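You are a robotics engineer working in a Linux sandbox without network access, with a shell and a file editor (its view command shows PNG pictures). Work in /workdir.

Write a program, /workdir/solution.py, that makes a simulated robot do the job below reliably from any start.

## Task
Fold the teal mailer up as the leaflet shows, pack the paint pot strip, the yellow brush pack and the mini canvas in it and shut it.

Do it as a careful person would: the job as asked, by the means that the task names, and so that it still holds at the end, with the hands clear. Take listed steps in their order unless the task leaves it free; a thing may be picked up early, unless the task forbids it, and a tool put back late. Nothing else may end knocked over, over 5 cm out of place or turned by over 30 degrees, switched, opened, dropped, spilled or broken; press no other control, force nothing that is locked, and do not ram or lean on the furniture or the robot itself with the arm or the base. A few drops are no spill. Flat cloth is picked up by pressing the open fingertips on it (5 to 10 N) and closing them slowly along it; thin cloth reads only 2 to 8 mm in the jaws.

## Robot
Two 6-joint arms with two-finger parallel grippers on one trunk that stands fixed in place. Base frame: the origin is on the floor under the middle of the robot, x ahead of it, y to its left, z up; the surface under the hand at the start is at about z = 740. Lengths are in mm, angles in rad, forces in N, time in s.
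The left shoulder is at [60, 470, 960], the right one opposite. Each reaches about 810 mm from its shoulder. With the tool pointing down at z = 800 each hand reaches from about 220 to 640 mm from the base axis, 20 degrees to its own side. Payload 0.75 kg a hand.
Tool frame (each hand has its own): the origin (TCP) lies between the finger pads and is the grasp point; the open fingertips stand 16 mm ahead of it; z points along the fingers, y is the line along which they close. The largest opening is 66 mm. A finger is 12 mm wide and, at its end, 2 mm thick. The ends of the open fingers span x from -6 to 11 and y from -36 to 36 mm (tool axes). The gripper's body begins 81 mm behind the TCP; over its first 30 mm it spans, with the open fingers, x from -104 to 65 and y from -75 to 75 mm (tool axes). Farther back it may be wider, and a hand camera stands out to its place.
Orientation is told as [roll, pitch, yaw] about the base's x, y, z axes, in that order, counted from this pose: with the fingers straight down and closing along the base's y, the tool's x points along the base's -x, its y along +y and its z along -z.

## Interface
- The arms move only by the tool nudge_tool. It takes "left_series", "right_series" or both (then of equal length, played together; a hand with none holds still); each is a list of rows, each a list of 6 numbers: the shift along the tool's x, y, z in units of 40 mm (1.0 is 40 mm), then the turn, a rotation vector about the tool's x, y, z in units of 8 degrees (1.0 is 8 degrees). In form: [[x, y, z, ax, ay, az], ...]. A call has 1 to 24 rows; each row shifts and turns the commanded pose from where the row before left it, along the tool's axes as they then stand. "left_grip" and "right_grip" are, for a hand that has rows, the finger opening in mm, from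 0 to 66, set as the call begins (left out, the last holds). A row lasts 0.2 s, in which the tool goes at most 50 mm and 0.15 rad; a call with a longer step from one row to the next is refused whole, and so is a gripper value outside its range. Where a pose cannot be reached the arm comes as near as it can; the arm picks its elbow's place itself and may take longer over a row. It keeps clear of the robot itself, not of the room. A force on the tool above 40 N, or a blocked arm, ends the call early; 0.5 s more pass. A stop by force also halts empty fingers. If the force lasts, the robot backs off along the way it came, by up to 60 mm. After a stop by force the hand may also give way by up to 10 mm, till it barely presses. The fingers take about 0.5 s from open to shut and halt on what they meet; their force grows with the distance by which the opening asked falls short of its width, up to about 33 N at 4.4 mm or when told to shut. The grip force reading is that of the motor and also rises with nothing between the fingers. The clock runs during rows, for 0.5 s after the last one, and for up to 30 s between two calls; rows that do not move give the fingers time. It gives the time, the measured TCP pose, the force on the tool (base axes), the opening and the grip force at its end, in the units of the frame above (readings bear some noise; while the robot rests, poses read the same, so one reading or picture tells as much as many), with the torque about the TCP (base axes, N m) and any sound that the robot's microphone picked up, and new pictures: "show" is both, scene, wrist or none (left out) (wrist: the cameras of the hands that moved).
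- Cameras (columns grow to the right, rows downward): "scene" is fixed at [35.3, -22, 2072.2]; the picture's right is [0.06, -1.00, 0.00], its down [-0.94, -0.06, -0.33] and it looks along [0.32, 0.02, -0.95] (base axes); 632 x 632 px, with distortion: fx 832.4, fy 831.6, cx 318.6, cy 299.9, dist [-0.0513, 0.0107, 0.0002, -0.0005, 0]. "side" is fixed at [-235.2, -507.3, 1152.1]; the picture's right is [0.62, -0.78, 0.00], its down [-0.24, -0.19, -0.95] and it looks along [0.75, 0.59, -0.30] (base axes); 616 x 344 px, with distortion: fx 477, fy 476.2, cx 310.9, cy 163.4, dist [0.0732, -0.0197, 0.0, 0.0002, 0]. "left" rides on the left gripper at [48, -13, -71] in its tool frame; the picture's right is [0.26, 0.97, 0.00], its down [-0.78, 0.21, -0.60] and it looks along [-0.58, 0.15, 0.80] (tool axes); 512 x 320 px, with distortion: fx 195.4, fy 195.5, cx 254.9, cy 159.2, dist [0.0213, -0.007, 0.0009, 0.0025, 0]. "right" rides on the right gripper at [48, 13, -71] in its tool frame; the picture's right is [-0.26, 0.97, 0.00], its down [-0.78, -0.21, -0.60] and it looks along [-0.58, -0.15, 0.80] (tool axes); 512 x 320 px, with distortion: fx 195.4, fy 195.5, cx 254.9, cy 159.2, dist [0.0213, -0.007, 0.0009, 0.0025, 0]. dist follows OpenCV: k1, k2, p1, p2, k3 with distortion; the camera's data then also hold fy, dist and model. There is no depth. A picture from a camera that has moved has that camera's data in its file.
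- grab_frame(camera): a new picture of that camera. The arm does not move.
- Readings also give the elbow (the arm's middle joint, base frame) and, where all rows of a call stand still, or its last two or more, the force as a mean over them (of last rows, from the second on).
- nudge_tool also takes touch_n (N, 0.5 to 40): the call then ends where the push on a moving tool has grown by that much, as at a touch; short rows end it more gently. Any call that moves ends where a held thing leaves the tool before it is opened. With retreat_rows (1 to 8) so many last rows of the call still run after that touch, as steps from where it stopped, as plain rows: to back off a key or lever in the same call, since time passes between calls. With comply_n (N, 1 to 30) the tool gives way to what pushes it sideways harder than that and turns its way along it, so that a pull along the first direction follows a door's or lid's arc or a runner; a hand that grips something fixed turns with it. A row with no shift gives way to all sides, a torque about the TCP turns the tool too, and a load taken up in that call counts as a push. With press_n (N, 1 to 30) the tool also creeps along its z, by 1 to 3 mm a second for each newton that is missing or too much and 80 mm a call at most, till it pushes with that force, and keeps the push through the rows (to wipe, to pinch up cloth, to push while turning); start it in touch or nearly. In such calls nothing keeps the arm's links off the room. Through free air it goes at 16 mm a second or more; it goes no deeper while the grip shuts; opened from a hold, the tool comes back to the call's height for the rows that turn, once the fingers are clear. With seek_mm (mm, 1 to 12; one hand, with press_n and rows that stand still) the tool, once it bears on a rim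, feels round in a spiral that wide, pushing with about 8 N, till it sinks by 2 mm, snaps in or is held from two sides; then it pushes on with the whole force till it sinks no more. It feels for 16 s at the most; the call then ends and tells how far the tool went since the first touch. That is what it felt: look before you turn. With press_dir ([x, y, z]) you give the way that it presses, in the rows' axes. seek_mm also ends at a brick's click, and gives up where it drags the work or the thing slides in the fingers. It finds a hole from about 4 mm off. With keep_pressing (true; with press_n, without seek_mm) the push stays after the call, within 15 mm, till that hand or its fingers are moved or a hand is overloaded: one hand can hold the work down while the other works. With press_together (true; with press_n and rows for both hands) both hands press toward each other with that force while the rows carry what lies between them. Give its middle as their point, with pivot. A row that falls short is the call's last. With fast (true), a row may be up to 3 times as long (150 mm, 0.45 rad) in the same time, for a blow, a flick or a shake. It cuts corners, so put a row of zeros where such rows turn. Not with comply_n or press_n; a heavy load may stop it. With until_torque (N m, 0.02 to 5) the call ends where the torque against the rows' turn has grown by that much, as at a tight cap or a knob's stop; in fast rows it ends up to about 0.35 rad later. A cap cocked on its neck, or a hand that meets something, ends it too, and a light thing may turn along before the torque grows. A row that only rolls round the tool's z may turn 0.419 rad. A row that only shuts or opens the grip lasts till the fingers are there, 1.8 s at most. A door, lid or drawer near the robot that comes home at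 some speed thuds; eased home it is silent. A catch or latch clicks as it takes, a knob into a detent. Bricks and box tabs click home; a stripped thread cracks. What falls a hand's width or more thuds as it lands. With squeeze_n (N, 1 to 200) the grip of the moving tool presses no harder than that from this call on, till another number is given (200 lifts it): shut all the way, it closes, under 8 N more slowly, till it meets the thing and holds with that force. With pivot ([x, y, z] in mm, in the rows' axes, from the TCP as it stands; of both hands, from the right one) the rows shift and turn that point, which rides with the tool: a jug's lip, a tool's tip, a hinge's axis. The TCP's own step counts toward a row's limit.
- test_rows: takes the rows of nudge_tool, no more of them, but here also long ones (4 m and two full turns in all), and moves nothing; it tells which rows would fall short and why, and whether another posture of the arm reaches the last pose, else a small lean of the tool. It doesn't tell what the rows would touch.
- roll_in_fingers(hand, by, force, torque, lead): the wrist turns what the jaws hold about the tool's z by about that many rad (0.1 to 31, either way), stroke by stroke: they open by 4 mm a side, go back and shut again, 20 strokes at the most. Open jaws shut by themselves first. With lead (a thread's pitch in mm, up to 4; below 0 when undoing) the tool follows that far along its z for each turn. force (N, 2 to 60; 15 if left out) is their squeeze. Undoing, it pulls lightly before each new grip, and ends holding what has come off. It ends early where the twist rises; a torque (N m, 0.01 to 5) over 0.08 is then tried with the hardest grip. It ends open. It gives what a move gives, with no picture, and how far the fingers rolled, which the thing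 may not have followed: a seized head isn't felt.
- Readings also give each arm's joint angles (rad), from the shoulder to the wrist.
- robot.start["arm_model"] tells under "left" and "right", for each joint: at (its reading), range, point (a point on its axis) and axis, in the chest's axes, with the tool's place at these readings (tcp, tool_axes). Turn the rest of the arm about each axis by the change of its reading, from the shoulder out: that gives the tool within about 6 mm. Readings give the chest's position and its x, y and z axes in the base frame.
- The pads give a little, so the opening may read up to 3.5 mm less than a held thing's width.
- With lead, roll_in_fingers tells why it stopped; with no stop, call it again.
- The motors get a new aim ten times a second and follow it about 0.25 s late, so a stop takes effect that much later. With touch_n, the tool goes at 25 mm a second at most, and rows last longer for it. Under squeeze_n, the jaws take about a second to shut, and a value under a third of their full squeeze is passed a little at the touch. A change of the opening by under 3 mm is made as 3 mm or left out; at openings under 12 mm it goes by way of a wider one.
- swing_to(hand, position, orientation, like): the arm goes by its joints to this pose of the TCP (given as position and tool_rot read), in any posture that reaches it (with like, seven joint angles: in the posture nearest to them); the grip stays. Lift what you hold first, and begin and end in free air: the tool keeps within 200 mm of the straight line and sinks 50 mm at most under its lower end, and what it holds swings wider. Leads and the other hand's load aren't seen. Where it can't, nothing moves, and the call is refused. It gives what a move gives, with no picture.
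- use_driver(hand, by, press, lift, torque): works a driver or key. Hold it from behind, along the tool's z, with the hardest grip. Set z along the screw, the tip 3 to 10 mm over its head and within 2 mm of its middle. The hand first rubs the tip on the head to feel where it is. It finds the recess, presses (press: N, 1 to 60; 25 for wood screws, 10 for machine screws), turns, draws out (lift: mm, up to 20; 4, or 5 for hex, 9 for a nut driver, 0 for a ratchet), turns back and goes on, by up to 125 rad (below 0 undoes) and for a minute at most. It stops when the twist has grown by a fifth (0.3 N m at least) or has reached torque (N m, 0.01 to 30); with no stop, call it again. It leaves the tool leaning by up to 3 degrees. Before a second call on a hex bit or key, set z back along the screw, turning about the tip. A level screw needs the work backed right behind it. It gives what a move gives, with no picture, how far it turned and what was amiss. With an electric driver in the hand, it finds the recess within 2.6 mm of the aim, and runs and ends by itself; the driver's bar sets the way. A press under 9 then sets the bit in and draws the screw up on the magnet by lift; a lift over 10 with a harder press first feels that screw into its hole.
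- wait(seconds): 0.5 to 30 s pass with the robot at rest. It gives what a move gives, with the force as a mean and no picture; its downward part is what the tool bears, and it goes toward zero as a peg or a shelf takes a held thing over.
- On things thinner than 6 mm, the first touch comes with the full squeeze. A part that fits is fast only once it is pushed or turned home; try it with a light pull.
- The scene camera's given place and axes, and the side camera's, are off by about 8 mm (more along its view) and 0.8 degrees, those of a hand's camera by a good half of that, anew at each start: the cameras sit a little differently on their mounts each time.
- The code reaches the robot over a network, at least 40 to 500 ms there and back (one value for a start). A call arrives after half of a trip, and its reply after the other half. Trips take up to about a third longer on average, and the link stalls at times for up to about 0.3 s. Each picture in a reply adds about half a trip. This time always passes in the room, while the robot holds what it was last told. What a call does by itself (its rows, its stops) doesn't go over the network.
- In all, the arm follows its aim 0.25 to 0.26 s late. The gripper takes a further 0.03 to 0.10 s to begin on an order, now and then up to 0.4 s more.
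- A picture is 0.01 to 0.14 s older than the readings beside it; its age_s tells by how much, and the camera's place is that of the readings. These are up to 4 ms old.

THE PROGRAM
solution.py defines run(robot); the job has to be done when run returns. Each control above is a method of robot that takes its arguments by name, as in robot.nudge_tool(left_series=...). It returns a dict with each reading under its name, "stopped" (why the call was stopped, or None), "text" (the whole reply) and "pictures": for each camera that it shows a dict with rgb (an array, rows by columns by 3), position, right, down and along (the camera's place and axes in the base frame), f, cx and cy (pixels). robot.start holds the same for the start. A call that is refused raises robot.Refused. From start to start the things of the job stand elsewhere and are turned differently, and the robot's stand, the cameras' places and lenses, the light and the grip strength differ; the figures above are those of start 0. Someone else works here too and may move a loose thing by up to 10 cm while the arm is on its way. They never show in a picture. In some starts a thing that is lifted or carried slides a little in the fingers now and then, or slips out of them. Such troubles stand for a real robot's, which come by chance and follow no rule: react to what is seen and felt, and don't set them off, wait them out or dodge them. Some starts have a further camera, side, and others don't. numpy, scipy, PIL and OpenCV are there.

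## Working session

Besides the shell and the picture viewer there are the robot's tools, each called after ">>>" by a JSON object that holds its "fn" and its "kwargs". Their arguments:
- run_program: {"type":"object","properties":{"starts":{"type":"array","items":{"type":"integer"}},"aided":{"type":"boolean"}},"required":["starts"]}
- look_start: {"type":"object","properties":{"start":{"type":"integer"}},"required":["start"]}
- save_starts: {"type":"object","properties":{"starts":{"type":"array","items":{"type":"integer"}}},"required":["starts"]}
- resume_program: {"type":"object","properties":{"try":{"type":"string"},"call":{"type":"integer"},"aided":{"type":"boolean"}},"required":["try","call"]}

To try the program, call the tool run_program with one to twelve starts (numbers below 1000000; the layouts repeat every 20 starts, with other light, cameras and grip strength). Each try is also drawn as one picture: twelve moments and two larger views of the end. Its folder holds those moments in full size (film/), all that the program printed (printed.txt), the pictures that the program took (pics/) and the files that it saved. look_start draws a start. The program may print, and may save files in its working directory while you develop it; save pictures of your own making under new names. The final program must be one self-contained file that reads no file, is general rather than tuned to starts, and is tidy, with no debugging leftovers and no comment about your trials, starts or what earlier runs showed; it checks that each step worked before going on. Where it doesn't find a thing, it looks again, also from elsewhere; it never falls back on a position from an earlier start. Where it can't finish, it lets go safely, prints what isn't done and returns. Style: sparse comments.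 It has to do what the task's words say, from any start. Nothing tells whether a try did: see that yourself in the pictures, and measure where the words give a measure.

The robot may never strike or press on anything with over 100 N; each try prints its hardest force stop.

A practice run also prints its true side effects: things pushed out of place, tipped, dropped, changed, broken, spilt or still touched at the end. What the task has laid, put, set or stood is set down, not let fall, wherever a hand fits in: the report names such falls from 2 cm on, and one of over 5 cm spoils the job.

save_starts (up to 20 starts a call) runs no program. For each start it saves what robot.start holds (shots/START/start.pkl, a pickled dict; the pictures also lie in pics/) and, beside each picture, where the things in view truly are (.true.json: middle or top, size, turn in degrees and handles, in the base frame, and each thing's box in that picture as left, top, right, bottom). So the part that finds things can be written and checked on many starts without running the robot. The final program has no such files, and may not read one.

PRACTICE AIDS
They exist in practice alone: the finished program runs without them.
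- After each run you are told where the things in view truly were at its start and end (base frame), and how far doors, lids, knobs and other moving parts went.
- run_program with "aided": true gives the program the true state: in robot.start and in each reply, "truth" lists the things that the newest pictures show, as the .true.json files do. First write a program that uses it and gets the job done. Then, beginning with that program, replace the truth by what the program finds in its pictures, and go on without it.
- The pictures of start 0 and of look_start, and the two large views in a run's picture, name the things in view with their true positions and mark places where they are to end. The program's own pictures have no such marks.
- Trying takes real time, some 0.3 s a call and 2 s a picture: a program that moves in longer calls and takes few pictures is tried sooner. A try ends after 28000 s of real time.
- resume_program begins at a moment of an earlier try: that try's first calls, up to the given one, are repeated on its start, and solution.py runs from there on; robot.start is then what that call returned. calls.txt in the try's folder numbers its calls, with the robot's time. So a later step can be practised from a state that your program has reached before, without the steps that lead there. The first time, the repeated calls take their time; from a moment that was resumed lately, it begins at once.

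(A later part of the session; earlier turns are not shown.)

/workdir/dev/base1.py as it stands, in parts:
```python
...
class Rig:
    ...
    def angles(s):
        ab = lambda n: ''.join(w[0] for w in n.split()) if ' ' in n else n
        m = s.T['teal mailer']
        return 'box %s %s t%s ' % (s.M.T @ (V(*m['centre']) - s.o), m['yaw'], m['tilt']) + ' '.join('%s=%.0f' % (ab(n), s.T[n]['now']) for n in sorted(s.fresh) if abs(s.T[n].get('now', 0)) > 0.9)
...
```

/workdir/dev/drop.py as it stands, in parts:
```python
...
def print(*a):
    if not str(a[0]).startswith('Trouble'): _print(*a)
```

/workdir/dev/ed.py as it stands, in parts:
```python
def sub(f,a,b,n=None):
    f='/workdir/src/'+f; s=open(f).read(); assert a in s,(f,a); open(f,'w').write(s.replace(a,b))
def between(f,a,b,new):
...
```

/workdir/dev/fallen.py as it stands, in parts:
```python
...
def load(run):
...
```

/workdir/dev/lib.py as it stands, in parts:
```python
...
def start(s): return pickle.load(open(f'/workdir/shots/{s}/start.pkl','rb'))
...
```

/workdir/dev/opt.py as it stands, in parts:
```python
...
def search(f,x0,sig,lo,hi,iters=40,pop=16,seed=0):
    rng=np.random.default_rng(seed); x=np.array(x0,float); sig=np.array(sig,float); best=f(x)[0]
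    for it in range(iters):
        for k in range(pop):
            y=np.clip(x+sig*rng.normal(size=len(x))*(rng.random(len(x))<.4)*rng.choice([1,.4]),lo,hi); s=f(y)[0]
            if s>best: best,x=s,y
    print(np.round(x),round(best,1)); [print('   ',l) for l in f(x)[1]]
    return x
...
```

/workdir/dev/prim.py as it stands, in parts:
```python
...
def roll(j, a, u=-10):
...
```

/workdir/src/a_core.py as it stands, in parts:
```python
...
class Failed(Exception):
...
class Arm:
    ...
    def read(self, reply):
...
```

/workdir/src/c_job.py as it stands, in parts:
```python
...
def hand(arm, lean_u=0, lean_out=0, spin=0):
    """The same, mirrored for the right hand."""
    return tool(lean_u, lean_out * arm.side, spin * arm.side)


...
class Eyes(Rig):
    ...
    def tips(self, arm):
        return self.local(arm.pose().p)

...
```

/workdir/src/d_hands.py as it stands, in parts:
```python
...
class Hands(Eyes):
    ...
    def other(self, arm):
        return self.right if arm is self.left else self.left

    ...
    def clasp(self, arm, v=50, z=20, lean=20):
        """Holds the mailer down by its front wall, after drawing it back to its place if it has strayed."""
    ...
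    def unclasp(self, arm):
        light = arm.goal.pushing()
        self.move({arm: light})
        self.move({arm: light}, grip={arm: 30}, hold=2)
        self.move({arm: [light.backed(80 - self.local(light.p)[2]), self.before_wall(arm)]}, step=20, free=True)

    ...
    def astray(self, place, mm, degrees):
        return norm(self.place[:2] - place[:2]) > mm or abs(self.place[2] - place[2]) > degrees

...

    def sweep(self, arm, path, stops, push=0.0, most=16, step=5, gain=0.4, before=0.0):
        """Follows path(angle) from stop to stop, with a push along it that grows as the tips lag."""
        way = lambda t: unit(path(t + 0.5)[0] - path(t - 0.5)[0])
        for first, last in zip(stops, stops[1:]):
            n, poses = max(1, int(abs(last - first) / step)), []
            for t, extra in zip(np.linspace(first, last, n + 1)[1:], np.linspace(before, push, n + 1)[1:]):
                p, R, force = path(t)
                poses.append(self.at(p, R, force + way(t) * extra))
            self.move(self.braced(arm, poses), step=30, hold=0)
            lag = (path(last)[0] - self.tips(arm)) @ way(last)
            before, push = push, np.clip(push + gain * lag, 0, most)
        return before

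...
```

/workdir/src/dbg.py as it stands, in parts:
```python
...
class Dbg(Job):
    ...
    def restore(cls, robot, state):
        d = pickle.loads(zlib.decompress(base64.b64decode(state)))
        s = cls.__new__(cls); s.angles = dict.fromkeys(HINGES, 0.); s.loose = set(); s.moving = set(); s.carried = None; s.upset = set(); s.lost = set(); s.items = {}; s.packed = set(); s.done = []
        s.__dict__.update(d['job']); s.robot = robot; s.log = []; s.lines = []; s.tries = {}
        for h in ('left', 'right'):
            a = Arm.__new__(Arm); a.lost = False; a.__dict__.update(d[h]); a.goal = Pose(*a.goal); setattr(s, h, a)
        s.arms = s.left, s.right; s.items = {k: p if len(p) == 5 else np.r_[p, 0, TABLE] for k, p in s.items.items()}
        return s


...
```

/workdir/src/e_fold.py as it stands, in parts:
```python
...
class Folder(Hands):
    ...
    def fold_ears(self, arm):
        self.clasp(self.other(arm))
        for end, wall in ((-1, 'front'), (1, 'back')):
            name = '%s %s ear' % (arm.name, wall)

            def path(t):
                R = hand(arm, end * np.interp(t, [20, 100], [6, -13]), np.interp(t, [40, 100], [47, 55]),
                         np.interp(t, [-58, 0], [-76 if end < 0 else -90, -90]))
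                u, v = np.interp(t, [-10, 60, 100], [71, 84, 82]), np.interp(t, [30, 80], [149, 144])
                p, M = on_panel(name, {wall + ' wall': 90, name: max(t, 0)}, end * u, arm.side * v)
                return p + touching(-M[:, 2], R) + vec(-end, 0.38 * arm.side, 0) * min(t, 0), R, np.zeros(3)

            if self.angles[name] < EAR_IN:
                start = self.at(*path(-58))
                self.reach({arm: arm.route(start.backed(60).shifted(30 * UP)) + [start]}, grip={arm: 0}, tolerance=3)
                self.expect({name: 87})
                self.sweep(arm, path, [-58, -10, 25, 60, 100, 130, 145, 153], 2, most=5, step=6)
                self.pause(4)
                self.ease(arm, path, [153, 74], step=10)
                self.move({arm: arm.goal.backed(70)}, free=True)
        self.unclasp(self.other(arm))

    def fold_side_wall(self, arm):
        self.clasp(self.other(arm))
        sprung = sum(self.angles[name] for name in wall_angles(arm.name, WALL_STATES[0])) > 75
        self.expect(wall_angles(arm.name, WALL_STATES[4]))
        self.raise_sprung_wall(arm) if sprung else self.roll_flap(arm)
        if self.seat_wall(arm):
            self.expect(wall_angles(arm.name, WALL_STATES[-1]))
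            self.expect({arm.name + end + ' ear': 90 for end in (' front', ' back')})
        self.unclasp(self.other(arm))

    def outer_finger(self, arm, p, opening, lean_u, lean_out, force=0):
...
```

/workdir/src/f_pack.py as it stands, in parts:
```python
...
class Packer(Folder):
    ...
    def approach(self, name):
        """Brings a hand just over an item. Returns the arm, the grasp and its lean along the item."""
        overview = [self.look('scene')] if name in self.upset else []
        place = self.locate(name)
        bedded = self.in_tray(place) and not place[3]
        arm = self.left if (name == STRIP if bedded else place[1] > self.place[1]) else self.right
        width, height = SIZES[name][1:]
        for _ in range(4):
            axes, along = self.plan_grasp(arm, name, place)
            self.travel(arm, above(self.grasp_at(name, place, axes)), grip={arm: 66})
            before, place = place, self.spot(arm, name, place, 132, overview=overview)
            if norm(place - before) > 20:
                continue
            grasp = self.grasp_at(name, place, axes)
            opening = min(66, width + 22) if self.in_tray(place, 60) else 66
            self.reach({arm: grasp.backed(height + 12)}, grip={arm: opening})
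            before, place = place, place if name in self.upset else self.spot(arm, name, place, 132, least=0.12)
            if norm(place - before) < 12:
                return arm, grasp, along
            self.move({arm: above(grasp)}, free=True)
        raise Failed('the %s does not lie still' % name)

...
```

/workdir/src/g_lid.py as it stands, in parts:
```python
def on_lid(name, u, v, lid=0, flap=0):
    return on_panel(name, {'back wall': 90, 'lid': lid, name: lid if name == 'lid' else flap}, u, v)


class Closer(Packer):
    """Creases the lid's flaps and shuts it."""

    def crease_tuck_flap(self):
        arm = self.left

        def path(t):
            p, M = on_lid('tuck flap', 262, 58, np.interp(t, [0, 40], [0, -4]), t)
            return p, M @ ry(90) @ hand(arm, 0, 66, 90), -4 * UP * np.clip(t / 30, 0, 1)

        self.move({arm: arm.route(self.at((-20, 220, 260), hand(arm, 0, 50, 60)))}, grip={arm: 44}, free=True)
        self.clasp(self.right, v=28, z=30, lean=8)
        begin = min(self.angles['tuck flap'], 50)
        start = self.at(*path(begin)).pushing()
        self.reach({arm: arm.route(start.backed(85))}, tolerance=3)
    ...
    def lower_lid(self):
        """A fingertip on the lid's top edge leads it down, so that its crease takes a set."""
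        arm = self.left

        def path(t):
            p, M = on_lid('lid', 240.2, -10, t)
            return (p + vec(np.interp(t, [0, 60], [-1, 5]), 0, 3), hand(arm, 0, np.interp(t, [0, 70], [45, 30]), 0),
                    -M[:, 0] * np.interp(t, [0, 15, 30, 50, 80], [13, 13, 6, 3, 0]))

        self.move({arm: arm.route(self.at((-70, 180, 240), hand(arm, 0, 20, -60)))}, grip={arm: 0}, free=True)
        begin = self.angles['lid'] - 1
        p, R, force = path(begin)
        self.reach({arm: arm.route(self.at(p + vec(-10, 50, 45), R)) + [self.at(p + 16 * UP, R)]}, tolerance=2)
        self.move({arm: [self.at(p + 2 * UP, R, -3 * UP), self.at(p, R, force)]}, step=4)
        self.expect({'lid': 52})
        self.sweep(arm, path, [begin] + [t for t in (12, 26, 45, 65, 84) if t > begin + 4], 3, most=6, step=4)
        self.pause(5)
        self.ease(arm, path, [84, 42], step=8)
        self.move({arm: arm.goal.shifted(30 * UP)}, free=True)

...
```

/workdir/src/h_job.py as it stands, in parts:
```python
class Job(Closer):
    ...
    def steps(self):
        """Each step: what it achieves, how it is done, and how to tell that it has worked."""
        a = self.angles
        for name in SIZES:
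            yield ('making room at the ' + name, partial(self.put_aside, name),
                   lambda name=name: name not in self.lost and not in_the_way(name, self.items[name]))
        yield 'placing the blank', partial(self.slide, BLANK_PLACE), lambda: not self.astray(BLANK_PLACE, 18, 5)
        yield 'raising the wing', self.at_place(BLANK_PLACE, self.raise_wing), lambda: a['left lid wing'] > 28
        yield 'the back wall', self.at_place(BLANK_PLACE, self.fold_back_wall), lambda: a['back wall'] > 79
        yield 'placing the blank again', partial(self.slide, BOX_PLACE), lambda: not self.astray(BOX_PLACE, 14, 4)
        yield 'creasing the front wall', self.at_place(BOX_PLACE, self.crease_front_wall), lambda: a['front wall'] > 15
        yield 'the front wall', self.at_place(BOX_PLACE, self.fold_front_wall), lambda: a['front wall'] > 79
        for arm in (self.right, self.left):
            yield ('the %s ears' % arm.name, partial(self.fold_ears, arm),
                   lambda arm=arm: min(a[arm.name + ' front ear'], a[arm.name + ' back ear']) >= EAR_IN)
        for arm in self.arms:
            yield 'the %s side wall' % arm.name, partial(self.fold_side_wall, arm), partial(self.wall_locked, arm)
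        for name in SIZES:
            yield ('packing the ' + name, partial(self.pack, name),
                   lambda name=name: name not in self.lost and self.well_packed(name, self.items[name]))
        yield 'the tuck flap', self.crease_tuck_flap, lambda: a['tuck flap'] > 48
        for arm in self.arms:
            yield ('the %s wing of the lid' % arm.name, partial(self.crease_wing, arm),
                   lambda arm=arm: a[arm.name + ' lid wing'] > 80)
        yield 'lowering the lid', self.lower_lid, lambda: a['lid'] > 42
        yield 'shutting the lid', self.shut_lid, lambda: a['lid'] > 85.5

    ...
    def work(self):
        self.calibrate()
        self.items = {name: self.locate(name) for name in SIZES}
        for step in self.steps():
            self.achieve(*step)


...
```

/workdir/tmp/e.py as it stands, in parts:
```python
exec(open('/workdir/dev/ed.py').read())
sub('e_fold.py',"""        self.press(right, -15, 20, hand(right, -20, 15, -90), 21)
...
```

>>> {"fn": "resume_program", "kwargs": {"try": "094_start224", "call": 592, "aided": true}}

```text
start 224: the program ran to its end; ended at 1148 s after 3 calls; force stops 0; side effects: kit box lid is still touched; picture: runs/096_start224/film.png
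truly, at the start (base frame, mm): teal mailer middle [328.0, 43.0, 741.0], turned -63.0 degrees; paint pot strip middle [355.0, 326.0, 749.0], turned -169.0 degrees; teal mailer inside top [332.0, 45.0, 743.0], turned -63.0 degrees; yellow brush pack middle [410.0, -327.0, 748.0], turned 97.0 degrees; mini canvas middle [550.0, -226.0, 748.0], turned 8.0 degrees; teal mailer left back ear middle [351.0, 197.0, 741.0], turned to 0.0 degrees (shut 90.0, open 0.0); teal mailer left outer wall middle [268.0, 162.0, 741.0], turned to 0.0 degrees (shut 90.0, open 0.0); teal mailer left wall top middle [253.0, 191.0, 741.0], turned to 0.0 degrees (shut 90.0, open 0.0); teal mailer back wall middle [409.0, 84.0, 741.0], turned to -0.0 degrees (shut 90.0, open 0.0); teal mailer left inner wall middle [238.0, 220.0, 741.0], turned to 0.0 degrees (shut 90.0, open 0.0); teal mailer right front ear middle [306.0, -111.0, 741.0], turned to -0.0 degrees (shut 90.0, open 0.0); teal mailer left front ear middle [191.0, 116.0, 741.0], turned to -0.0 degrees (shut 90.0, open 0.0); teal mailer left lid wing middle [439.0, 227.0, 741.0], turned to 0.0 degrees (shut 90.0, open 0.0); teal mailer right wall top middle [403.0, -105.0, 741.0], turned to 0.0 degrees (shut 90.0, open 0.0); teal mailer right outer wall middle [388.0, -75.0, 741.0], turned to 0.0 degrees (shut 90.0, open 0.0); teal mailer right inner wall middle [418.0, -134.0, 741.0], turned to 0.0 degrees (shut 90.0, open 0.0)
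truly, at the end (base frame, mm): teal mailer middle [299.0, -7.0, 741.0], turned -77.0 degrees; paint pot strip middle [328.0, 1.0, 752.0], turned -78.0 degrees; teal mailer inside top [303.0, -6.0, 743.0], turned -77.0 degrees; yellow brush pack middle [291.0, -8.0, 751.0], turned 102.0 degrees; mini canvas middle [305.0, -5.0, 769.0], turned -77.0 degrees; teal mailer tuck flap middle [285.0, -10.0, 911.0], turned to 65.0 degrees (shut 90.0, open 0.0); teal mailer lid middle [334.0, 1.0, 855.0], turned to 22.3 degrees (shut 90.0, open 0.0); teal mailer left lid wing middle [293.0, 86.0, 848.0], turned to 91.2 degrees (shut 90.0, open 0.0); teal mailer right lid wing middle [335.0, -93.0, 848.0], turned to 89.8 degrees (shut 90.0, open 0.0); teal mailer back wall middle [358.0, 7.0, 771.0], turned to 91.3 degrees (shut 90.0, open 0.0); teal mailer left wall top middle [276.0, 90.0, 801.0], turned to 80.4 degrees (shut 90.0, open 0.0); teal mailer right wall top middle [322.0, -105.0, 801.0], turned to 80.1 degrees (shut 90.0, open 0.0); teal mailer front wall middle [239.0, -21.0, 771.0], turned to 89.8 degrees (shut 90.0, open 0.0); teal mailer left inner wall middle [277.0, 87.0, 773.0], turned to 98.8 degrees (shut 90.0, open 0.0); teal mailer right inner wall middle [321.0, -101.0, 773.0], turned to 99.1 degrees (shut 90.0, open 0.0); teal mailer left back ear middle [308.0, 98.0, 769.0], turned to 89.6 degrees (shut 90.0, open 0.0)
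truly, parts that move: teal mailer left back ear turns from 90 (shut) to 0 (open) degrees: 0 at the start, -78.1 to 150.2 on the way, 89.6 at the end; teal mailer left outer wall turns from 90 (shut) to 0 (open) degrees: 0 at the start, 0 to 90.4 on the way, 89.6 at the end; teal mailer left wall top turns from 90 (shut) to 0 (open) degrees: 0 at the start, -0.2 to 99.7 on the way, 80.4 at the end; teal mailer back wall turns from 90 (shut) to 0 (open) degrees: -0 at the start, -0.1 to 162.1 on the way, 91.3 at the end; teal mailer left inner wall turns from 90 (shut) to 0 (open) degrees: 0 at the start, 0 to 115 on the way, 98.8 at the end; teal mailer right front ear turns from 90 (shut) to 0 (open) degrees: -0 at the start, -72.3 to 154 on the way, 89.5 at the end; teal mailer left front ear turns from 90 (shut) to 0 (open) degrees: -0 at the start, -72.3 to 151.9 on the way, 89.5 at the end; teal mailer left lid wing turns from 90 (shut) to 0 (open) degrees: 0 at the start, -28.4 to 158.1 on the way, 91.2 at the end
t: 1147.9
left_position: [320.0, 0.3, 926.4]
left_tool_rot: [-0.712, -0.004, 0.246]
left_contact_force: [1.1, -0.1, 4.5]
left_moment: [0.0, 0.05, -0.03]
left_width: 0.0
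left_grasp_force: 25.6
left_joint angles: [0.984, 0.321, 0.0, 1.768, 0.55, 0.428, 0.798]
left_elbow: [143.1, 344.1, 1225.9]
right_position: [341.6, -301.1, 926.3]
right_tool_rot: [0.199, -0.488, 1.253]
right_contact_force: [2.2, 1.0, -0.8]
right_momen
[('teal mailer', [299.0, -7.0, 741.0], None), ('iler tuck flap', [285.0, -10.0, 911.0], 65.0), ('eal mailer lid', [334.0, 1.0, 855.0], 22.3), (' left lid wing', [293.0, 86.0, 848.0], 91.2), ('right lid wing', [335.0, -93.0, 848.0], 89.8)]
[('teal mailer', [299.0, -7.0, 741.0], None), ('iler tuck flap', [285.0, -10.0, 911.0], 65.0), ('eal mailer lid', [334.0, 1.0, 855.0], 22.3), (' left lid wing', [293.0, 86.0, 848.0], 91.2), ('right lid wing', [335.0, -93.0, 848.0], 89.8)]
[('teal mailer', [299.0, -7.0, 741.0], None), ('iler tuck flap', [285.0, -10.0, 911.0], 65.0), ('eal mailer lid', [334.0, 1.0, 855.0], 22.3), (' left lid wing', [293.0, 86.0, 848.0], 91.2), ('right lid wing', [335.0, -93.0, 848.0], 89.8)]
```

>>> {"fn": "resume_program", "kwargs": {"try": "094_start224", "call": 577, "aided": true}}

```text
start 224: the program ran to its end; ended at 1119 s after 3 calls; force stops 0; side effects: kit box lid is still touched; picture: runs/097_start224/film.png
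truly, at the start (base frame, mm): teal mailer middle [328.0, 43.0, 741.0], turned -63.0 degrees; paint pot strip middle [355.0, 326.0, 749.0], turned -169.0 degrees; teal mailer inside top [332.0, 45.0, 743.0], turned -63.0 degrees; yellow brush pack middle [410.0, -327.0, 748.0], turned 97.0 degrees; mini canvas middle [550.0, -226.0, 748.0], turned 8.0 degrees; teal mailer left back ear middle [351.0, 197.0, 741.0], turned to 0.0 degrees (shut 90.0, open 0.0); teal mailer left outer wall middle [268.0, 162.0, 741.0], turned to 0.0 degrees (shut 90.0, open 0.0); teal mailer left wall top middle [253.0, 191.0, 741.0], turned to 0.0 degrees (shut 90.0, open 0.0); teal mailer back wall middle [409.0, 84.0, 741.0], turned to -0.0 degrees (shut 90.0, open 0.0); teal mailer left inner wall middle [238.0, 220.0, 741.0], turned to 0.0 degrees (shut 90.0, open 0.0); teal mailer right front ear middle [306.0, -111.0, 741.0], turned to -0.0 degrees (shut 90.0, open 0.0); teal mailer left front ear middle [191.0, 116.0, 741.0], turned to -0.0 degrees (shut 90.0, open 0.0); teal mailer left lid wing middle [439.0, 227.0, 741.0], turned to 0.0 degrees (shut 90.0, open 0.0); teal mailer right wall top middle [403.0, -105.0, 741.0], turned to 0.0 degrees (shut 90.0, open 0.0); teal mailer right outer wall middle [388.0, -75.0, 741.0], turned to 0.0 degrees (shut 90.0, open 0.0); teal mailer right inner wall middle [418.0, -134.0, 741.0], turned to 0.0 degrees (shut 90.0, open 0.0)
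truly, at the end (base frame, mm): teal mailer middle [347.0, 2.0, 741.0], turned -84.0 degrees; paint pot strip middle [374.0, 5.0, 752.0], turned -84.0 degrees; teal mailer inside top [351.0, 2.0, 743.0], turned -84.0 degrees; yellow brush pack middle [337.0, 1.0, 751.0], turned 96.0 degrees; mini canvas middle [350.0, 2.0, 769.0], turned -84.0 degrees; teal mailer lid middle [398.0, 7.0, 860.0], turned to 7.0 degrees (shut 90.0, open 0.0); teal mailer tuck flap middle [365.0, 4.0, 927.0], turned to 64.6 degrees (shut 90.0, open 0.0); teal mailer left lid wing middle [367.0, 96.0, 858.0], turned to 91.3 degrees (shut 90.0, open 0.0); teal mailer right lid wing middle [386.0, -87.0, 858.0], turned to 89.9 degrees (shut 90.0, open 0.0); teal mailer back wall middle [408.0, 8.0, 771.0], turned to 91.3 degrees (shut 90.0, open 0.0); teal mailer left wall top middle [337.0, 101.0, 801.0], turned to 80.4 degrees (shut 90.0, open 0.0); teal mailer right wall top middle [357.0, -98.0, 801.0], turned to 80.1 degrees (shut 90.0, open 0.0); teal mailer left back ear middle [370.0, 105.0, 769.0], turned to 89.6 degrees (shut 90.0, open 0.0); teal mailer left inner wall middle [337.0, 98.0, 773.0], turned to 98.8 degrees (shut 90.0, open 0.0); teal mailer right back ear middle [391.0, -94.0, 769.0], turned to 89.6 degrees (shut 90.0, open 0.0); teal mailer right inner wall middle [357.0, -94.0, 773.0], turned to 99.1 degrees (shut 90.0, open 0.0)
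truly, parts that move: teal mailer left back ear turns from 90 (shut) to 0 (open) degrees: 0 at the start, -78.1 to 150.2 on the way, 89.6 at the end; teal mailer left outer wall turns from 90 (shut) to 0 (open) degrees: 0 at the start, 0 to 90.4 on the way, 89.6 at the end; teal mailer left wall top turns from 90 (shut) to 0 (open) degrees: 0 at the start, -0.2 to 99.7 on the way, 80.4 at the end; teal mailer back wall turns from 90 (shut) to 0 (open) degrees: -0 at the start, -0.1 to 162.1 on the way, 91.3 at the end; teal mailer left inner wall turns from 90 (shut) to 0 (open) degrees: 0 at the start, 0 to 115 on the way, 98.8 at the end; teal mailer right front ear turns from 90 (shut) to 0 (open) degrees: -0 at the start, -72.3 to 154 on the way, 89.5 at the end; teal mailer left front ear turns from 90 (shut) to 0 (open) degrees: -0 at the start, -72.3 to 151.9 on the way, 89.5 at the end; teal mailer left lid wing turns from 90 (shut) to 0 (open) degrees: 0 at the start, -28.4 to 158.1 on the way, 91.3 at the end
t: 1118.3
left_position: [407.0, 11.8, 902.6]
left_tool_rot: [-0.634, -0.009, -0.058]
left_contact_force: [5.7, -4.3, 2.0]
left_moment: [0.09, 0.08, -0.05]
left_width: 0.0
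left_grasp_force: 25.6
left_joint angles: [0.768, 0.574, 0.0, 1.395, 0.646, 0.834, 0.346]
left_elbow: [213.1, 322.1, 1179.9]
right_position: [345.3, -301.3, 926.2]
right_tool_rot: [0.197, -0.49, 1.259]
right_contact_force: [-1.6, 0.0, 0.1]
right_mo
[('teal mailer', [347.0, 2.0, 741.0], None), ('eal mailer lid', [398.0, 7.0, 860.0], 7.0), ('iler tuck flap', [365.0, 4.0, 927.0], 64.6), (' left lid wing', [367.0, 96.0, 858.0], 91.3), ('right lid wing', [386.0, -87.0, 858.0], 89.9)]
[('teal mailer', [347.0, 2.0, 741.0], None), ('eal mailer lid', [398.0, 7.0, 860.0], 7.0), ('iler tuck flap', [365.0, 4.0, 927.0], 64.6), (' left lid wing', [367.0, 96.0, 858.0], 91.3), ('right lid wing', [386.0, -87.0, 858.0], 89.9)]
[('teal mailer', [347.0, 2.0, 741.0], None), ('eal mailer lid', [398.0, 7.0, 860.0], 7.0), ('iler tuck flap', [365.0, 4.0, 927.0], 64.6), (' left lid wing', [367.0, 96.0, 858.0], 91.3), ('right lid wing', [386.0, -87.0, 858.0], 89.9)]
```

```bash
cd /workdir; sed -n 566,577p runs/094_start224/calls.txt; grep -h "lower_lid\|sweep" runs/095_start224/lines.txt | tail -11 | cut -c1-170; grep -h "^[0-9]* lowering" runs/0[6-9]*/lines.txt | sed 's/  */ /g' | cut -c1-80 | awk '{print $4,$5,$6,$7,$(NF)}' | tr '\n' ';'
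```

```text
566 1100.8 s nudge_tool
567 1104.6 s nudge_tool
568 1105.5 s nudge_tool
569 1105.6 s grab_frame
570 1105.7 s grab_frame
571 1105.8 s grab_frame
572 1108.6 s nudge_tool
573 1112.4 s nudge_tool
574 1114.6 s nudge_tool
575 1115.8 s nudge_tool
576 1117.0 s nudge_tool
577 1118.3 s nudge_tool
  551 ease/sweep L [-62  29  30] e[ 0  1 -2] F[ 0 -3 15] w1.9 | R [  22 -106  111] e[1 2 1] F[-5 -3  2] w0.0 | box [-1  0  0] t0 z1 rlw=93
  562 attempt/lower_lid L [-73 180 239] e[-3  0 -1] F[-4  3 -2] w0.0 | box [1 0 0] t0 z0 llw=92 rlw=93 tf=64
  563 attempt/lower_lid L [ 61 -10 199] e[-2  0  0] F[-6  5  0] w0.0 | box [1 0 0] t0 z0 llw=92 rlw=93 tf=64
  564 attempt/lower_lid L [ 63 -10 180] e[ 0  0 -3] F[ 3  0 14] w0.0 | box [1 0 0] t0 z1 llw=92 rlw=92 tf=65
  565 lower_lid/sweep L [ 34 -10 176] e[-3  0 -5] F[ 4 -3  8] w0.0 | box [1 0 0] t0 z0 llw=92 lid=16 rlw=92 tf=65
  566 lower_lid/sweep L [ 12  -9 168] e[ 2  1 -3] F[ 5 -5  3] w0.0 | box [0 1 0] t0 z0 llw=92 lid=27 rlw=92 tf=65
  567 lower_lid/sweep L [-14  -8 150] e[6 2 2] F[ 5 -4  1] w0.0 | box [0 2 0] t0 z0 llw=92 lid=42 rlw=92 tf=65
  568 lower_lid/sweep L [-42  -9 111] e[ 0  1 -3] F[0 0 2] w0.0 | box [1 2 0] t0 z0 llw=92 lid=65 rlw=92 tf=65
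  569 lower_lid/sweep L [-52 -10  76] e[1 0 0] F[1 0 4] w0.0 | box [1 2 0] t0 z0 llw=92 lid=83 rlw=92 tf=65
  571 ease/sweep L [-15  -9 149] e[ 0  1 -3] F[-3  3  1] w0.0 | box [1 2 0] t0 z0 llw=92 lid=50 rlw=92 tf=64
  572 attempt/lower_lid L [-15  -9 182] e[0 1 0] F[-1  1 -2] w0.0 | box [1 2 0] t0 z0 llw=92 lid=50 rlw=92 tf=64
[426 10 -5] err[2 lid=51/52;[412 3 -1] err[0 lid=50/56;[427 11 3] err[1 lid=50/51;[427 6 1] err[1 lid=51/53;[409 18 0] err[1 tf=59/55;[422 5 -2] err[ tf=59/58;[404 6 -4] err[1 lid=51/52;[417 10 -3] err[1 lid=50/52;[430 13 1] err[0 lid=51/53;[409 16 -2] err[0 lid=51/52;[429 15 2] err[0 tf=58/58;[420 3 1] err[0 llw=91/77;[413 17 -1] err[0 lid=51/52;[434 15 -4] err[1 lid=51/52;[410 11 -3] err[0 lid=51/52;[424 13 -2] err[1 lid=51/53;[410 20 -1] err[ lid=51/52;[417 14 3] err[2 lid=51/53;[424 14 -2] err[1 rlw=92/76;[422 4 -2] err[ rlw=90/75;[415 18 -1] err[ lid=51/53;[416 -1 -5] err[1 lid=50/52;[425 25 -6] err[1 lid=49/52;[421 16 0] err[2 lid=51/53;[425 11 -4] err[0 lid=50/52;[412 12 -3] err[1 lid=51/52;[415 11 -1] err[0 lid=51/54;[401 15 -1] err[ llw=95/80;[417 12 -2] err[1 lid=51/54;[423 10 1] err[0 lid=51/52;[405 11 -1] err[1 rlw=94/81;[413 18 -6] err[ lid=50/51;[419 6 2] err[1 lid=52/54;[407 13 1] err[ lid=51/53;[421 8 1] err[0 lid=51/53;[412 7 -3] err[2 llw=92/78;
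```

```bash
cd /workdir; python3 - <<'E'
import glob,re,numpy as np
rows=[]
for f in sorted(glob.glob('runs/0[6-9]*/lines.txt')):
    L=[l for l in open(f) if 'lower_lid' in l and ' L [' in l]
    if len(L)<6: continue
    P=[np.array(re.search(r'L \[([^\]]*)\]',l)[1].split(),float) for l in L]
    k=[i for i,l in enumerate(L) if 'lower_lid/sweep' in l][0]
    rows.append([np.hypot(p[0]-61.5,p[2]-60) for p in P[k-1:k+3]])
rows=np.array(rows); print(len(rows)); print(np.sort(rows,0)[:5].round(1)); print(rows.max(0).round(1))
E
sed -n '/^class Packer/,/def /p' src/f_pack.py; sed -n '/^class Packer/,+14p' src/f_pack.py; grep -n "^BOX_PLACE\|^import\|^from" src/*.py; sed -n '/    def move/,/    def swing/p' src/a_core.py
```

```text
36
[[119.  118.2 117.4 116.6]
 [119.  118.2 117.5 116.7]
 [120.  118.2 117.9 117.3]
 [120.  118.2 117.9 117.4]
 [120.  119.2 118.3 117.5]]
[125.  123.7 122.4 120.7]
class Packer(Folder):
    """Finds the items, puts them out of the way and later into the tray.

    An upset item may lie on any face or lean on something. A lost one has yet to be seen at rest by a hand's camera.
    """

    def __init__(self, robot):
class Packer(Folder):
    """Finds the items, puts them out of the way and later into the tray.

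    An upset item may lie on any face or lean on something. A lost one has yet to be seen at rest by a hand's camera.
    """

    def __init__(self, robot):
        super().__init__(robot)
        self.items, self.upset, self.lost = {}, set(), set()
        self.carried = None

    def tray_stands(self):
        return bool(self.angles['back wall'] > 45)

    def in_tray(self, place, margin=0):
src/a_core.py:6:import itertools
src/a_core.py:7:import re
src/a_core.py:8:from contextlib import suppress
src/a_core.py:9:from functools import partial
src/a_core.py:11:import cv2
src/a_core.py:12:import numpy as np
src/a_core.py:13:from scipy.optimize import least_squares, minimize
src/a_core.py:14:from scipy.spatial import KDTree
src/a_core.py:15:from scipy.spatial.transform import Rotation
src/dbg.py:3:import pickle, time, base64, zlib, traceback
    def move(self, paths, step=25.0, grip=None, free=False, hold=1, loosely=3, **args):
        """Plays the paths (lists of poses) together. Returns the last reply."""
        paths = {arm: [arm.goal] + (path if isinstance(path, list) else [path]) for arm, path in paths.items()}
        poses = {arm: [] for arm in paths}
        for k in range(1, max(map(len, paths.values()))):
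            legs = {arm: (path[min(k - 1, len(path) - 1)], path[min(k, len(path) - 1)]) for arm, path in paths.items()}
            n = int(np.ceil(max(max(1, norm(b.p - a.p) / step, norm(b.force - a.force) / 5,
                                    norm(logm(a.R.T @ b.R)) / min(0.1, step * 0.012)) for a, b in legs.values())))
            for arm, (a, b) in legs.items():
                poses[arm] += [a.toward(b, (i + 1) / n) for i in range(n)]
        for arm in paths:
            q = arm.q
            for k, pose in enumerate(poses[arm]):
                poses[arm][k], q = arm.nearest(pose, q)
            poses[arm] += poses[arm][-1:] * hold
        for arm, opening in (grip or {}).items():
            args[arm.name + '_grip'] = float(opening)
        show = args.pop('show', None)
        first, total = 0, len(poses[arm])
        while first < total:
            rows = {}
            for arm in poses:
                q, rows[arm.name + '_series'] = arm.q, []
                for arm.goal in poses[arm][first:first + 24]:
                    q, row = arm.row_to(arm.goal, q)
                    rows[arm.name + '_series'].append(row)
            if show and first + 24 >= total:
                rows['show'] = show
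            reply = self.call('nudge_tool', **rows, **args)
            for arm in self.arms:
                short = arm.name + ' hand out of reach' in reply['text']
                if short and not reply['stopped'] and arm.goal.force[2] < -8:
                    arm.lost = True  # it goes on pressing as hard as it can
                elif short or reply['stopped']:
                    poses.setdefault(arm, [arm.goal] * total)
                    arm.restart(arm.q)
                    if arm in paths:
                        self.swing(arm, arm.pose())
            if not reply['stopped']:
                first += 24
                continue
            row = re.search(r'row (\d+).*held thing left', reply['stopped'])
            if not (row and loosely):
                raise Failed(reply['stopped'])
            first = min(first + max(int(row.group(1)) - 1, 0), total - 1)
            loosely -= 1
        for arm in paths:
            if free is True or free is arm:
                self.swing(arm, arm.goal) if arm.lost else arm.learn()
        return reply

    def reach(self, paths, tolerance=1.6, **args):
        """A move through free air that is corrected until the tips are in place."""
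        reply = self.move(paths, free=True, **args)
        for _ in range(3):
            off = {arm: arm.goal for arm in paths if norm(arm.goal.p - arm.pose().p) > tolerance}
            if not off:
                break
            reply = self.move(off, free=True)
        return reply
```

```bash
cd /workdir; cat dev/ed.py; python3 - <<'E'
exec(open('/workdir/dev/ed.py').read())
import os
def s(f,a,b):
    p='/workdir/src/'+f+'.py'; t=open(p).read(); assert t.count(a)==1,(f,a,t.count(a)); open(p,'w').write(t.replace(a,b))
s('d_hands',"def sweep(self, arm, path, stops, push=0.0, most=16, step=5, gain=0.4, before=0.0):","def sweep(self, arm, path, stops, push=0.0, most=16, step=5, gain=0.4, before=0.0, check=None):")
s('d_hands',"""        for first, last in zip(stops, stops[1:]):
            n, poses""","""        for first, last in zip(stops, stops[1:]):
            if check:
                check(first)
            n, poses""")
s('g_lid','''    """Creases the lid's flaps and shuts it."""
''','''    """Creases the lid's flaps and shuts it."""

    def __init__(self, robot):
        super().__init__(robot)
        self.creased, self.lid_aims = [], [-1, -4, -1, 2]
''')
s('g_lid','''        self.unclasp(self.other(arm))

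''','''        self.unclasp(self.other(arm))
        self.creased.append(name)

    def wing_set(self, arm):
        """A wing in shadow reads too flat, so one that has been swept right over twice need only stand off the lid."""
        name = arm.name + ' lid wing'
        if self.angles[name] < (80 if self.creased.count(name) < 2 else 12):
            return False
        self.angles[name] = max(self.angles[name], 88)
        return True

''')
s('g_lid','''        arm = self.left

        def path(t):
            p, M = on_lid('lid', 240.2, -10, t)
            return (p + vec(np.interp(t, [0, 60], [-1, 5]), 0, 3), hand(arm, 0, np.interp(t, [0, 70], [45, 30]), 0),
                    -M[:, 0] * np.interp(t, [0, 15, 30, 50, 80], [13, 13, 6, 3, 0]))

''','''        arm, aim = self.left, self.lid_aims[0]

        def path(t):
            p, M = on_lid('lid', 240.2, -10, t)
            return (p + vec(np.interp(t, [0, 60], [aim, 5]), 0, 3), hand(arm, 0, np.interp(t, [0, 70], [45, 30]), 0),
                    -M[:, 0] * np.interp(t, [0, 15, 30, 50, 80], [13, 13, 6, 3, 0]))

        def on_edge(t):
            u, _, z = self.tips(arm)
            if t < 30 and np.hypot(u - 61.5, z - 60) < 112.5:
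                raise Failed('the fingertip has slipped off its edge')

        if self.angles['lid'] < 15 and self.astray(BOX_PLACE, 60, 25):
            self.clasp(self.right, v=28, z=30, lean=8)
            self.unclasp(self.right)
            return
        self.lid_aims = np.roll(self.lid_aims, -1)
''')
s('g_lid','''        self.sweep(arm, path, [begin] + [t for t in (12, 26, 45, 65, 84) if t > begin + 4], 3, most=6, step=4)
''','''        stops = [begin] + [t for t in (12, 26, 45, 65, 84) if t > begin + 4]
        self.sweep(arm, path, stops, 3, most=6, step=4, check=on_edge)
''')
s('h_job','''            yield ('the %s wing of the lid' % arm.name, partial(self.crease_wing, arm),
                   lambda arm=arm: a[arm.name + ' lid wing'] > 80)
''','''            yield 'the %s wing of the lid' % arm.name, partial(self.crease_wing, arm), partial(self.wing_set, arm)
''')
s('dbg',"s.items = {}; s.packed = set(); s.done = []","s.items = {}; s.packed = set(); s.done = []; s.creased = []; s.lid_aims = [-1, -4, -1, 2]")
E
cat > dev/slip.py <<'E'
MAX_TRIES = 8
VERBOSE = True
_sw = Dbg.sweep
def experiment(j):
    j.lid_aims = [8, 8, 5, -4, -1, -1]
    first = [True]
    def sw(s, *a, **k):
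        if k.get('check') and first[0]: first[0] = False; k.pop('check')
        return _sw(s, *a, **k)
    Dbg.sweep = sw
    j.work()
E
dev/mk slip 095_start224:561
```

```text
def sub(f,a,b,n=None):
    f='/workdir/src/'+f; s=open(f).read(); assert a in s,(f,a); open(f,'w').write(s.replace(a,b))
def between(f,a,b,new):
    f='/workdir/src/'+f; s=open(f).read(); i=s.index(a); k=s.index(b,i) if b else len(s); open(f,'w').write(s[:i]+new+s[k:])
```

>>> {"fn": "resume_program", "kwargs": {"try": "095_start224", "call": 561, "aided": true}}

```text
start 224: the program ran to its end; ended at 1145 s after 37 calls; force stops 0; side effects: none; picture: runs/098_start224/film.png
truly, at the start (base frame, mm): teal mailer middle [328.0, 43.0, 741.0], turned -63.0 degrees; paint pot strip middle [355.0, 326.0, 749.0], turned -169.0 degrees; teal mailer inside top [332.0, 45.0, 743.0], turned -63.0 degrees; yellow brush pack middle [410.0, -327.0, 748.0], turned 97.0 degrees; mini canvas middle [550.0, -226.0, 748.0], turned 8.0 degrees; teal mailer left back ear middle [351.0, 197.0, 741.0], turned to 0.0 degrees (shut 90.0, open 0.0); teal mailer left outer wall middle [268.0, 162.0, 741.0], turned to 0.0 degrees (shut 90.0, open 0.0); teal mailer left wall top middle [253.0, 191.0, 741.0], turned to 0.0 degrees (shut 90.0, open 0.0); teal mailer back wall middle [409.0, 84.0, 741.0], turned to -0.0 degrees (shut 90.0, open 0.0); teal mailer left inner wall middle [238.0, 220.0, 741.0], turned to 0.0 degrees (shut 90.0, open 0.0); teal mailer right front ear middle [306.0, -111.0, 741.0], turned to -0.0 degrees (shut 90.0, open 0.0); teal mailer left front ear middle [191.0, 116.0, 741.0], turned to -0.0 degrees (shut 90.0, open 0.0); teal mailer left lid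 wing middle [439.0, 227.0, 741.0], turned to 0.0 degrees (shut 90.0, open 0.0); teal mailer right wall top middle [403.0, -105.0, 741.0], turned to 0.0 degrees (shut 90.0, open 0.0); teal mailer right outer wall middle [388.0, -75.0, 741.0], turned to 0.0 degrees (shut 90.0, open 0.0); teal mailer right inner wall middle [418.0, -134.0, 741.0], turned to 0.0 degrees (shut 90.0, open 0.0)
truly, at the end (base frame, mm): teal mailer middle [415.0, 8.0, 741.0], turned -95.0 degrees; paint pot strip middle [444.0, 5.0, 752.0], turned -94.0 degrees; teal mailer inside top [419.0, 7.0, 743.0], turned -95.0 degrees; yellow brush pack middle [402.0, 4.0, 751.0], turned 85.0 degrees; mini canvas middle [418.0, 4.0, 769.0], turned -94.0 degrees; teal mailer left wall top middle [423.0, 108.0, 801.0], turned to 80.3 degrees (shut 90.0, open 0.0); teal mailer right wall top middle [407.0, -92.0, 801.0], turned to 80.4 degrees (shut 90.0, open 0.0); teal mailer left front ear middle [388.0, 110.0, 770.0], turned to 89.5 degrees (shut 90.0, open 0.0); teal mailer right front ear middle [372.0, -89.0, 770.0], turned to 89.5 degrees (shut 90.0, open 0.0); teal mailer right outer wall middle [406.0, -95.0, 771.0], turned to 89.6 degrees (shut 90.0, open 0.0); teal mailer left outer wall middle [423.0, 111.0, 771.0], turned to 89.6 degrees (shut 90.0, open 0.0); teal mailer left inner wall middle [422.0, 104.0, 773.0], turned to 98.9 degrees (shut 90.0, open 0.0); teal mailer right inner wall middle [407.0, -88.0, 773.0], turned to 98.8 degrees (shut 90.0, open 0.0); teal mailer left lid wing middle [422.0, 99.0, 776.0], turned to 91.4 degrees (shut 90.0, open 0.0); teal mailer right lid wing middle [407.0, -83.0, 776.0], turned to 92.4 degrees (shut 90.0, open 0.0); teal mailer right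 back ear middle [440.0, -95.0, 769.0], turned to 89.6 degrees (shut 90.0, open 0.0)
truly, parts that move: teal mailer left back ear turns from 90 (shut) to 0 (open) degrees: 0 at the start, -77.7 to 146.7 on the way, 89.6 at the end; teal mailer left outer wall turns from 90 (shut) to 0 (open) degrees: 0 at the start, 0 to 90.4 on the way, 89.6 at the end; teal mailer left wall top turns from 90 (shut) to 0 (open) degrees: 0 at the start, -0.2 to 99.5 on the way, 80.3 at the end; teal mailer back wall turns from 90 (shut) to 0 (open) degrees: -0 at the start, -0.1 to 162 on the way, 91.1 at the end; teal mailer left inner wall turns from 90 (shut) to 0 (open) degrees: 0 at the start, 0 to 115.8 on the way, 98.9 at the end; teal mailer right front ear turns from 90 (shut) to 0 (open) degrees: -0 at the start, -70 to 150.2 on the way, 89.5 at the end; teal mailer left front ear turns from 90 (shut) to 0 (open) degrees: -0 at the start, -70 to 154.5 on the way, 89.5 at the end; teal mailer left lid wing turns from 90 (shut) to 0 (open) degrees: 0 at the start, -28.7 to 158.2 on the way, 91.4 at the end
578 lowering lid [411   7  -3] err[1 2 0] lid=51/52
598 shutting lid [414   9  -4] err[1 1 0] lid=91/89 tf=88/86
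598 FINISHED
```

```bash
cd /workdir; head -14 runs/098_start224/lines.txt | cut -c1-150; cp runs/098_start224/state_578.txt /dev/null; cat > dev/slip.py <<'E'
MAX_TRIES = 8
VERBOSE = True
_sw = Dbg.sweep
def experiment(j):
    j.lid_aims = [13, 12, 10, -1, -4, -1]
    first = [True]
    def sw(s, *a, **k):
        if k.get('check') and first[0]: first[0] = False; k.pop('check')
        return _sw(s, *a, **k)
    Dbg.sweep = sw
    j.work()
E
dev/mk slip 095_start224:561
```

```text
  561 > lowering the lid
  562 attempt/lower_lid L [-73 181 239] e[-3  1 -1] F[-4  4 -2] w0.0 | box [1 0 0] t0 z0 llw=92 rlw=93 tf=64
  563 attempt/lower_lid L [ 69 -10 200] e[-2  0  1] F[-6  4  0] w0.0 | box [1 0 0] t0 z0 llw=92 rlw=93 tf=64
  564 attempt/lower_lid L [ 71 -11 200] e[ 0 -1  1] F[-4  3  0] w0.0 | box [1 0 0] t0 z0 llw=92 rlw=93 tf=64
  565 attempt/lower_lid L [ 72 -11 180] e[ 0 -1 -3] F[ 1  1 14] w0.0 | box [1 0 0] t0 z1 llw=92 rlw=92 tf=64
  566 sw/sweep L [ 41 -11 177] e[-3 -1 -3] F[ 4 -2  8] w0.0 | box [1 0 0] t0 z0 llw=92 lid=12 rlw=92 tf=64
  567 sw/sweep L [ 17 -11 169] e[ 1 -1 -2] F[ 4 -6  3] w0.0 | box [1 0 0] t0 z0 llw=92 lid=25 rlw=92 tf=64
  568 sw/sweep L [-14 -10 149] e[3 0 1] F[ 5 -5  1] w0.0 | box [0 1 0] t0 z0 llw=92 lid=43 rlw=92 tf=64
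  569 sw/sweep L [-41 -10 113] e[ 1  0 -1] F[ 2 -1  2] w0.0 | box [0 1 0] t0 z0 llw=92 lid=64 rlw=92 tf=64
  570 sw/sweep L [-52 -11  75] e[ 1 -1  0] F[ 1 -1  3] w0.0 | box [0 1 0] t0 z0 llw=92 lid=83 rlw=92 tf=64
  572 sw/sweep L [-13  -9 152] e[0 1 0] F[-4  4  1] w0.0 | box [0 2 0] t0 z0 llw=92 lid=51 rlw=92 tf=64
  573 attempt/lower_lid L [-12  -8 180] e[ 1  2 -2] F[ 0  0 -3] w0.0 | box [0 2 0] t0 z0 llw=92 lid=51 rlw=92 tf=64
  574 attempt/survey L [-84 293 170] e[ 0 -3  0] F[ 4 -2 -1] w0.0 | R [ -56 -303  170] e[0 0 0] F[ 4  0 -1] w66.1 | box [0 2 0] t0 z0 llw=92 rlw=92
  575 attempt/survey L [-85 295 170] e[ 0 -2  0] F[ 0 -1 -2] w66.1 | R [ -55 -302  171] e[0 1 1] F[ 3  1 -1] w66.1 | box [0 2 0] t0 z0 llw=92 rlw=92
```

>>> {"fn": "resume_program", "kwargs": {"try": "095_start224", "call": 561, "aided": true}}

```text
start 224: the program ran to its end; ended at 1147 s after 38 calls; force stops 0; side effects: none; picture: runs/099_start224/film.png
truly, at the start (base frame, mm): teal mailer middle [328.0, 43.0, 741.0], turned -63.0 degrees; paint pot strip middle [355.0, 326.0, 749.0], turned -169.0 degrees; teal mailer inside top [332.0, 45.0, 743.0], turned -63.0 degrees; yellow brush pack middle [410.0, -327.0, 748.0], turned 97.0 degrees; mini canvas middle [550.0, -226.0, 748.0], turned 8.0 degrees; teal mailer left back ear middle [351.0, 197.0, 741.0], turned to 0.0 degrees (shut 90.0, open 0.0); teal mailer left outer wall middle [268.0, 162.0, 741.0], turned to 0.0 degrees (shut 90.0, open 0.0); teal mailer left wall top middle [253.0, 191.0, 741.0], turned to 0.0 degrees (shut 90.0, open 0.0); teal mailer back wall middle [409.0, 84.0, 741.0], turned to -0.0 degrees (shut 90.0, open 0.0); teal mailer left inner wall middle [238.0, 220.0,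 741.0], turned to 0.0 degrees (shut 90.0, open 0.0); teal mailer right front ear middle [306.0, -111.0, 741.0], turned to -0.0 degrees (shut 90.0, open 0.0); teal mailer left front ear middle [191.0, 116.0, 741.0], turned to -0.0 degrees (shut 90.0, open 0.0); teal mailer left lid wing middle [439.0, 227.0, 741.0], turned to 0.0 degrees (shut 90.0, open 0.0); teal mailer right wall top middle [403.0, -105.0, 741.0], turned to 0.0 degrees (shut 90.0, open 0.0); teal mailer right outer wall middle [388.0, -75.0, 741.0], turned to 0.0 degrees (shut 90.0, open 0.0); teal mailer right inner wall middle [418.0, -134.0, 741.0], turned to 0.0 degrees (shut 90.0, open 0.0)
truly, at the end (base frame, mm): teal mailer middle [414.0, 7.0, 741.0], turned -95.0 degrees; mini canvas middle [418.0, 3.0, 769.0], turned -95.0 degrees; teal mailer left wall top middle [423.0, 107.0, 801.0], turned to 80.3 degrees (shut 90.0, open 0.0); teal mailer right wall top middle [406.0, -93.0, 801.0], turned to 80.4 degrees (shut 90.0, open 0.0); teal mailer left outer wall middle [423.0, 110.0, 771.0], turned to 89.6 degrees (shut 90.0, open 0.0); teal mailer right outer wall middle [405.0, -96.0, 771.0], turned to 89.6 degrees (shut 90.0, open 0.0); teal mailer left inner wall middle [423.0, 103.0, 773.0], turned to 98.9 degrees (shut 90.0, open 0.0); teal mailer right inner wall middle [406.0, -89.0, 773.0], turned to 98.8 degrees (shut 90.0, open 0.0); teal mailer right lid wing middle [406.0, -84.0, 776.0], turned to 92.4 degrees (shut 90.0, open 0.0); teal mailer front wall middle [353.0, 13.0, 771.0], turned to 89.1 degrees (shut 90.0, open 0.0); teal mailer lid middle [415.0, 7.0, 798.0], turned to 90.9 degrees (shut 90.0, open 0.0); teal mailer tuck flap middle [356.0, 12.0, 770.0], turned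 to 88.6 degrees (shut 90.0, open 0.0); teal mailer back wall middle [475.0, 2.0, 771.0], turned to 91.3 degrees (shut 90.0, open 0.0)
truly, parts that move: teal mailer left back ear turns from 90 (shut) to 0 (open) degrees: 0 at the start, 0 to 0 on the way, 0 at the end; teal mailer left outer wall turns from 90 (shut) to 0 (open) degrees: 0 at the start, 0 to 89.6 on the way, 89.6 at the end; teal mailer left wall top turns from 90 (shut) to 0 (open) degrees: 0 at the start, 0 to 80.3 on the way, 80.3 at the end; teal mailer back wall turns from 90 (shut) to 0 (open) degrees: -0 at the start, -0 to 91.3 on the way, 91.3 at the end; teal mailer left inner wall turns from 90 (shut) to 0 (open) degrees: 0 at the start, 0 to 98.9 on the way, 98.9 at the end; teal mailer right front ear turns from 90 (shut) to 0 (open) degrees: -0 at the start, -0 to -0 on the way, -0 at the end; teal mailer left front ear turns from 90 (shut) to 0 (open) degrees: -0 at the start, -0 to -0 on the way, -0 at the end; teal mailer left lid wing turns from 90 (shut) to 0 (open) degrees: 0 at the start, 0 to 91.5 on the way, 91.4 at the end
578 lowering lid [412   7  -3] err[1 1 0] lid=51/52 llw=92/79
599 shutting lid [414   8  -5] err[0 1 0] lid=91/89 tf=89/87
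599 FINISHED
```

```bash
cd /workdir; sed -n 3,8p runs/099_start224/lines.txt | cut -c1-130; cat > solution.py <<'E'
def run(robot):
    print(robot.start['left_position'], robot.start['left_contact_force'])
    for c in ('scene', 'left', 'right'):
        r = robot.grab_frame(camera=c)
E
python3 - <<'E'
import pickle
L=pickle.load(open('/workdir/runs/095_start224/log.pkl','rb'))
import re
for e in L:
    if 562<=e['n']<=569: print(e['n'],re.search(r'left_position: [^\n]*',e['text'])[0],re.search(r'left_contact_force: [^\n]*',e['text'])[0])
E
```

```text
  563 attempt/lower_lid L [ 74 -10 199] e[-3  0  0] F[-7  5 -1] w0.0 | box [1 0 0] t0 z0 llw=92 rlw=93 tf=64
  564 attempt/lower_lid L [ 76 -10 199] e[0 0 0] F[-7  5  0] w0.0 | box [1 0 0] t0 z0 llw=92 rlw=93 tf=64
  565 attempt/lower_lid L [ 77  -9 180] e[ 0  1 -3] F[-3  2 14] w0.0 | box [1 0 0] t0 z1 llw=92 rlw=93 tf=64
  566 sw/sweep L [ 47  -9 179] e[-1  1 -2] F[ 4 -2  9] w0.0 | box [1 0 0] t0 z0 llw=92 lid=10 rlw=93 tf=64
  567 sw/sweep L [ 19 -10 170] e[ 1  0 -1] F[ 6 -5  4] w0.0 | box [1 0 0] t0 z0 llw=92 lid=24 rlw=92 tf=64
  568 sw/sweep L [-15 -10 147] e[ 1  0 -1] F[ 5 -4  2] w0.0 | box [1 0 0] t0 z0 llw=92 lid=44 rlw=92 tf=64
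562 left_position: [349.2, 192.7, 996.1] left_contact_force: [-3.4, 3.1, -2.1]
563 left_position: [475.2, 4.0, 953.2] left_contact_force: [-5.4, 5.2, 0.0]
564 left_position: [477.1, 3.7, 934.3] left_contact_force: [2.8, -0.1, 14.5]
565 left_position: [448.2, 4.6, 930.4] left_contact_force: [3.8, -3.3, 7.7]
566 left_position: [426.5, 6.1, 922.4] left_contact_force: [5.1, -5.1, 2.6]
567 left_position: [399.9, 7.7, 905.1] left_contact_force: [4.5, -4.1, 0.8]
568 left_position: [372.2, 7.0, 866.9] left_contact_force: [0.0, 0.2, 2.5]
569 left_position: [362.5, 6.7, 831.4] left_contact_force: [0.8, -0.1, 3.5]
```

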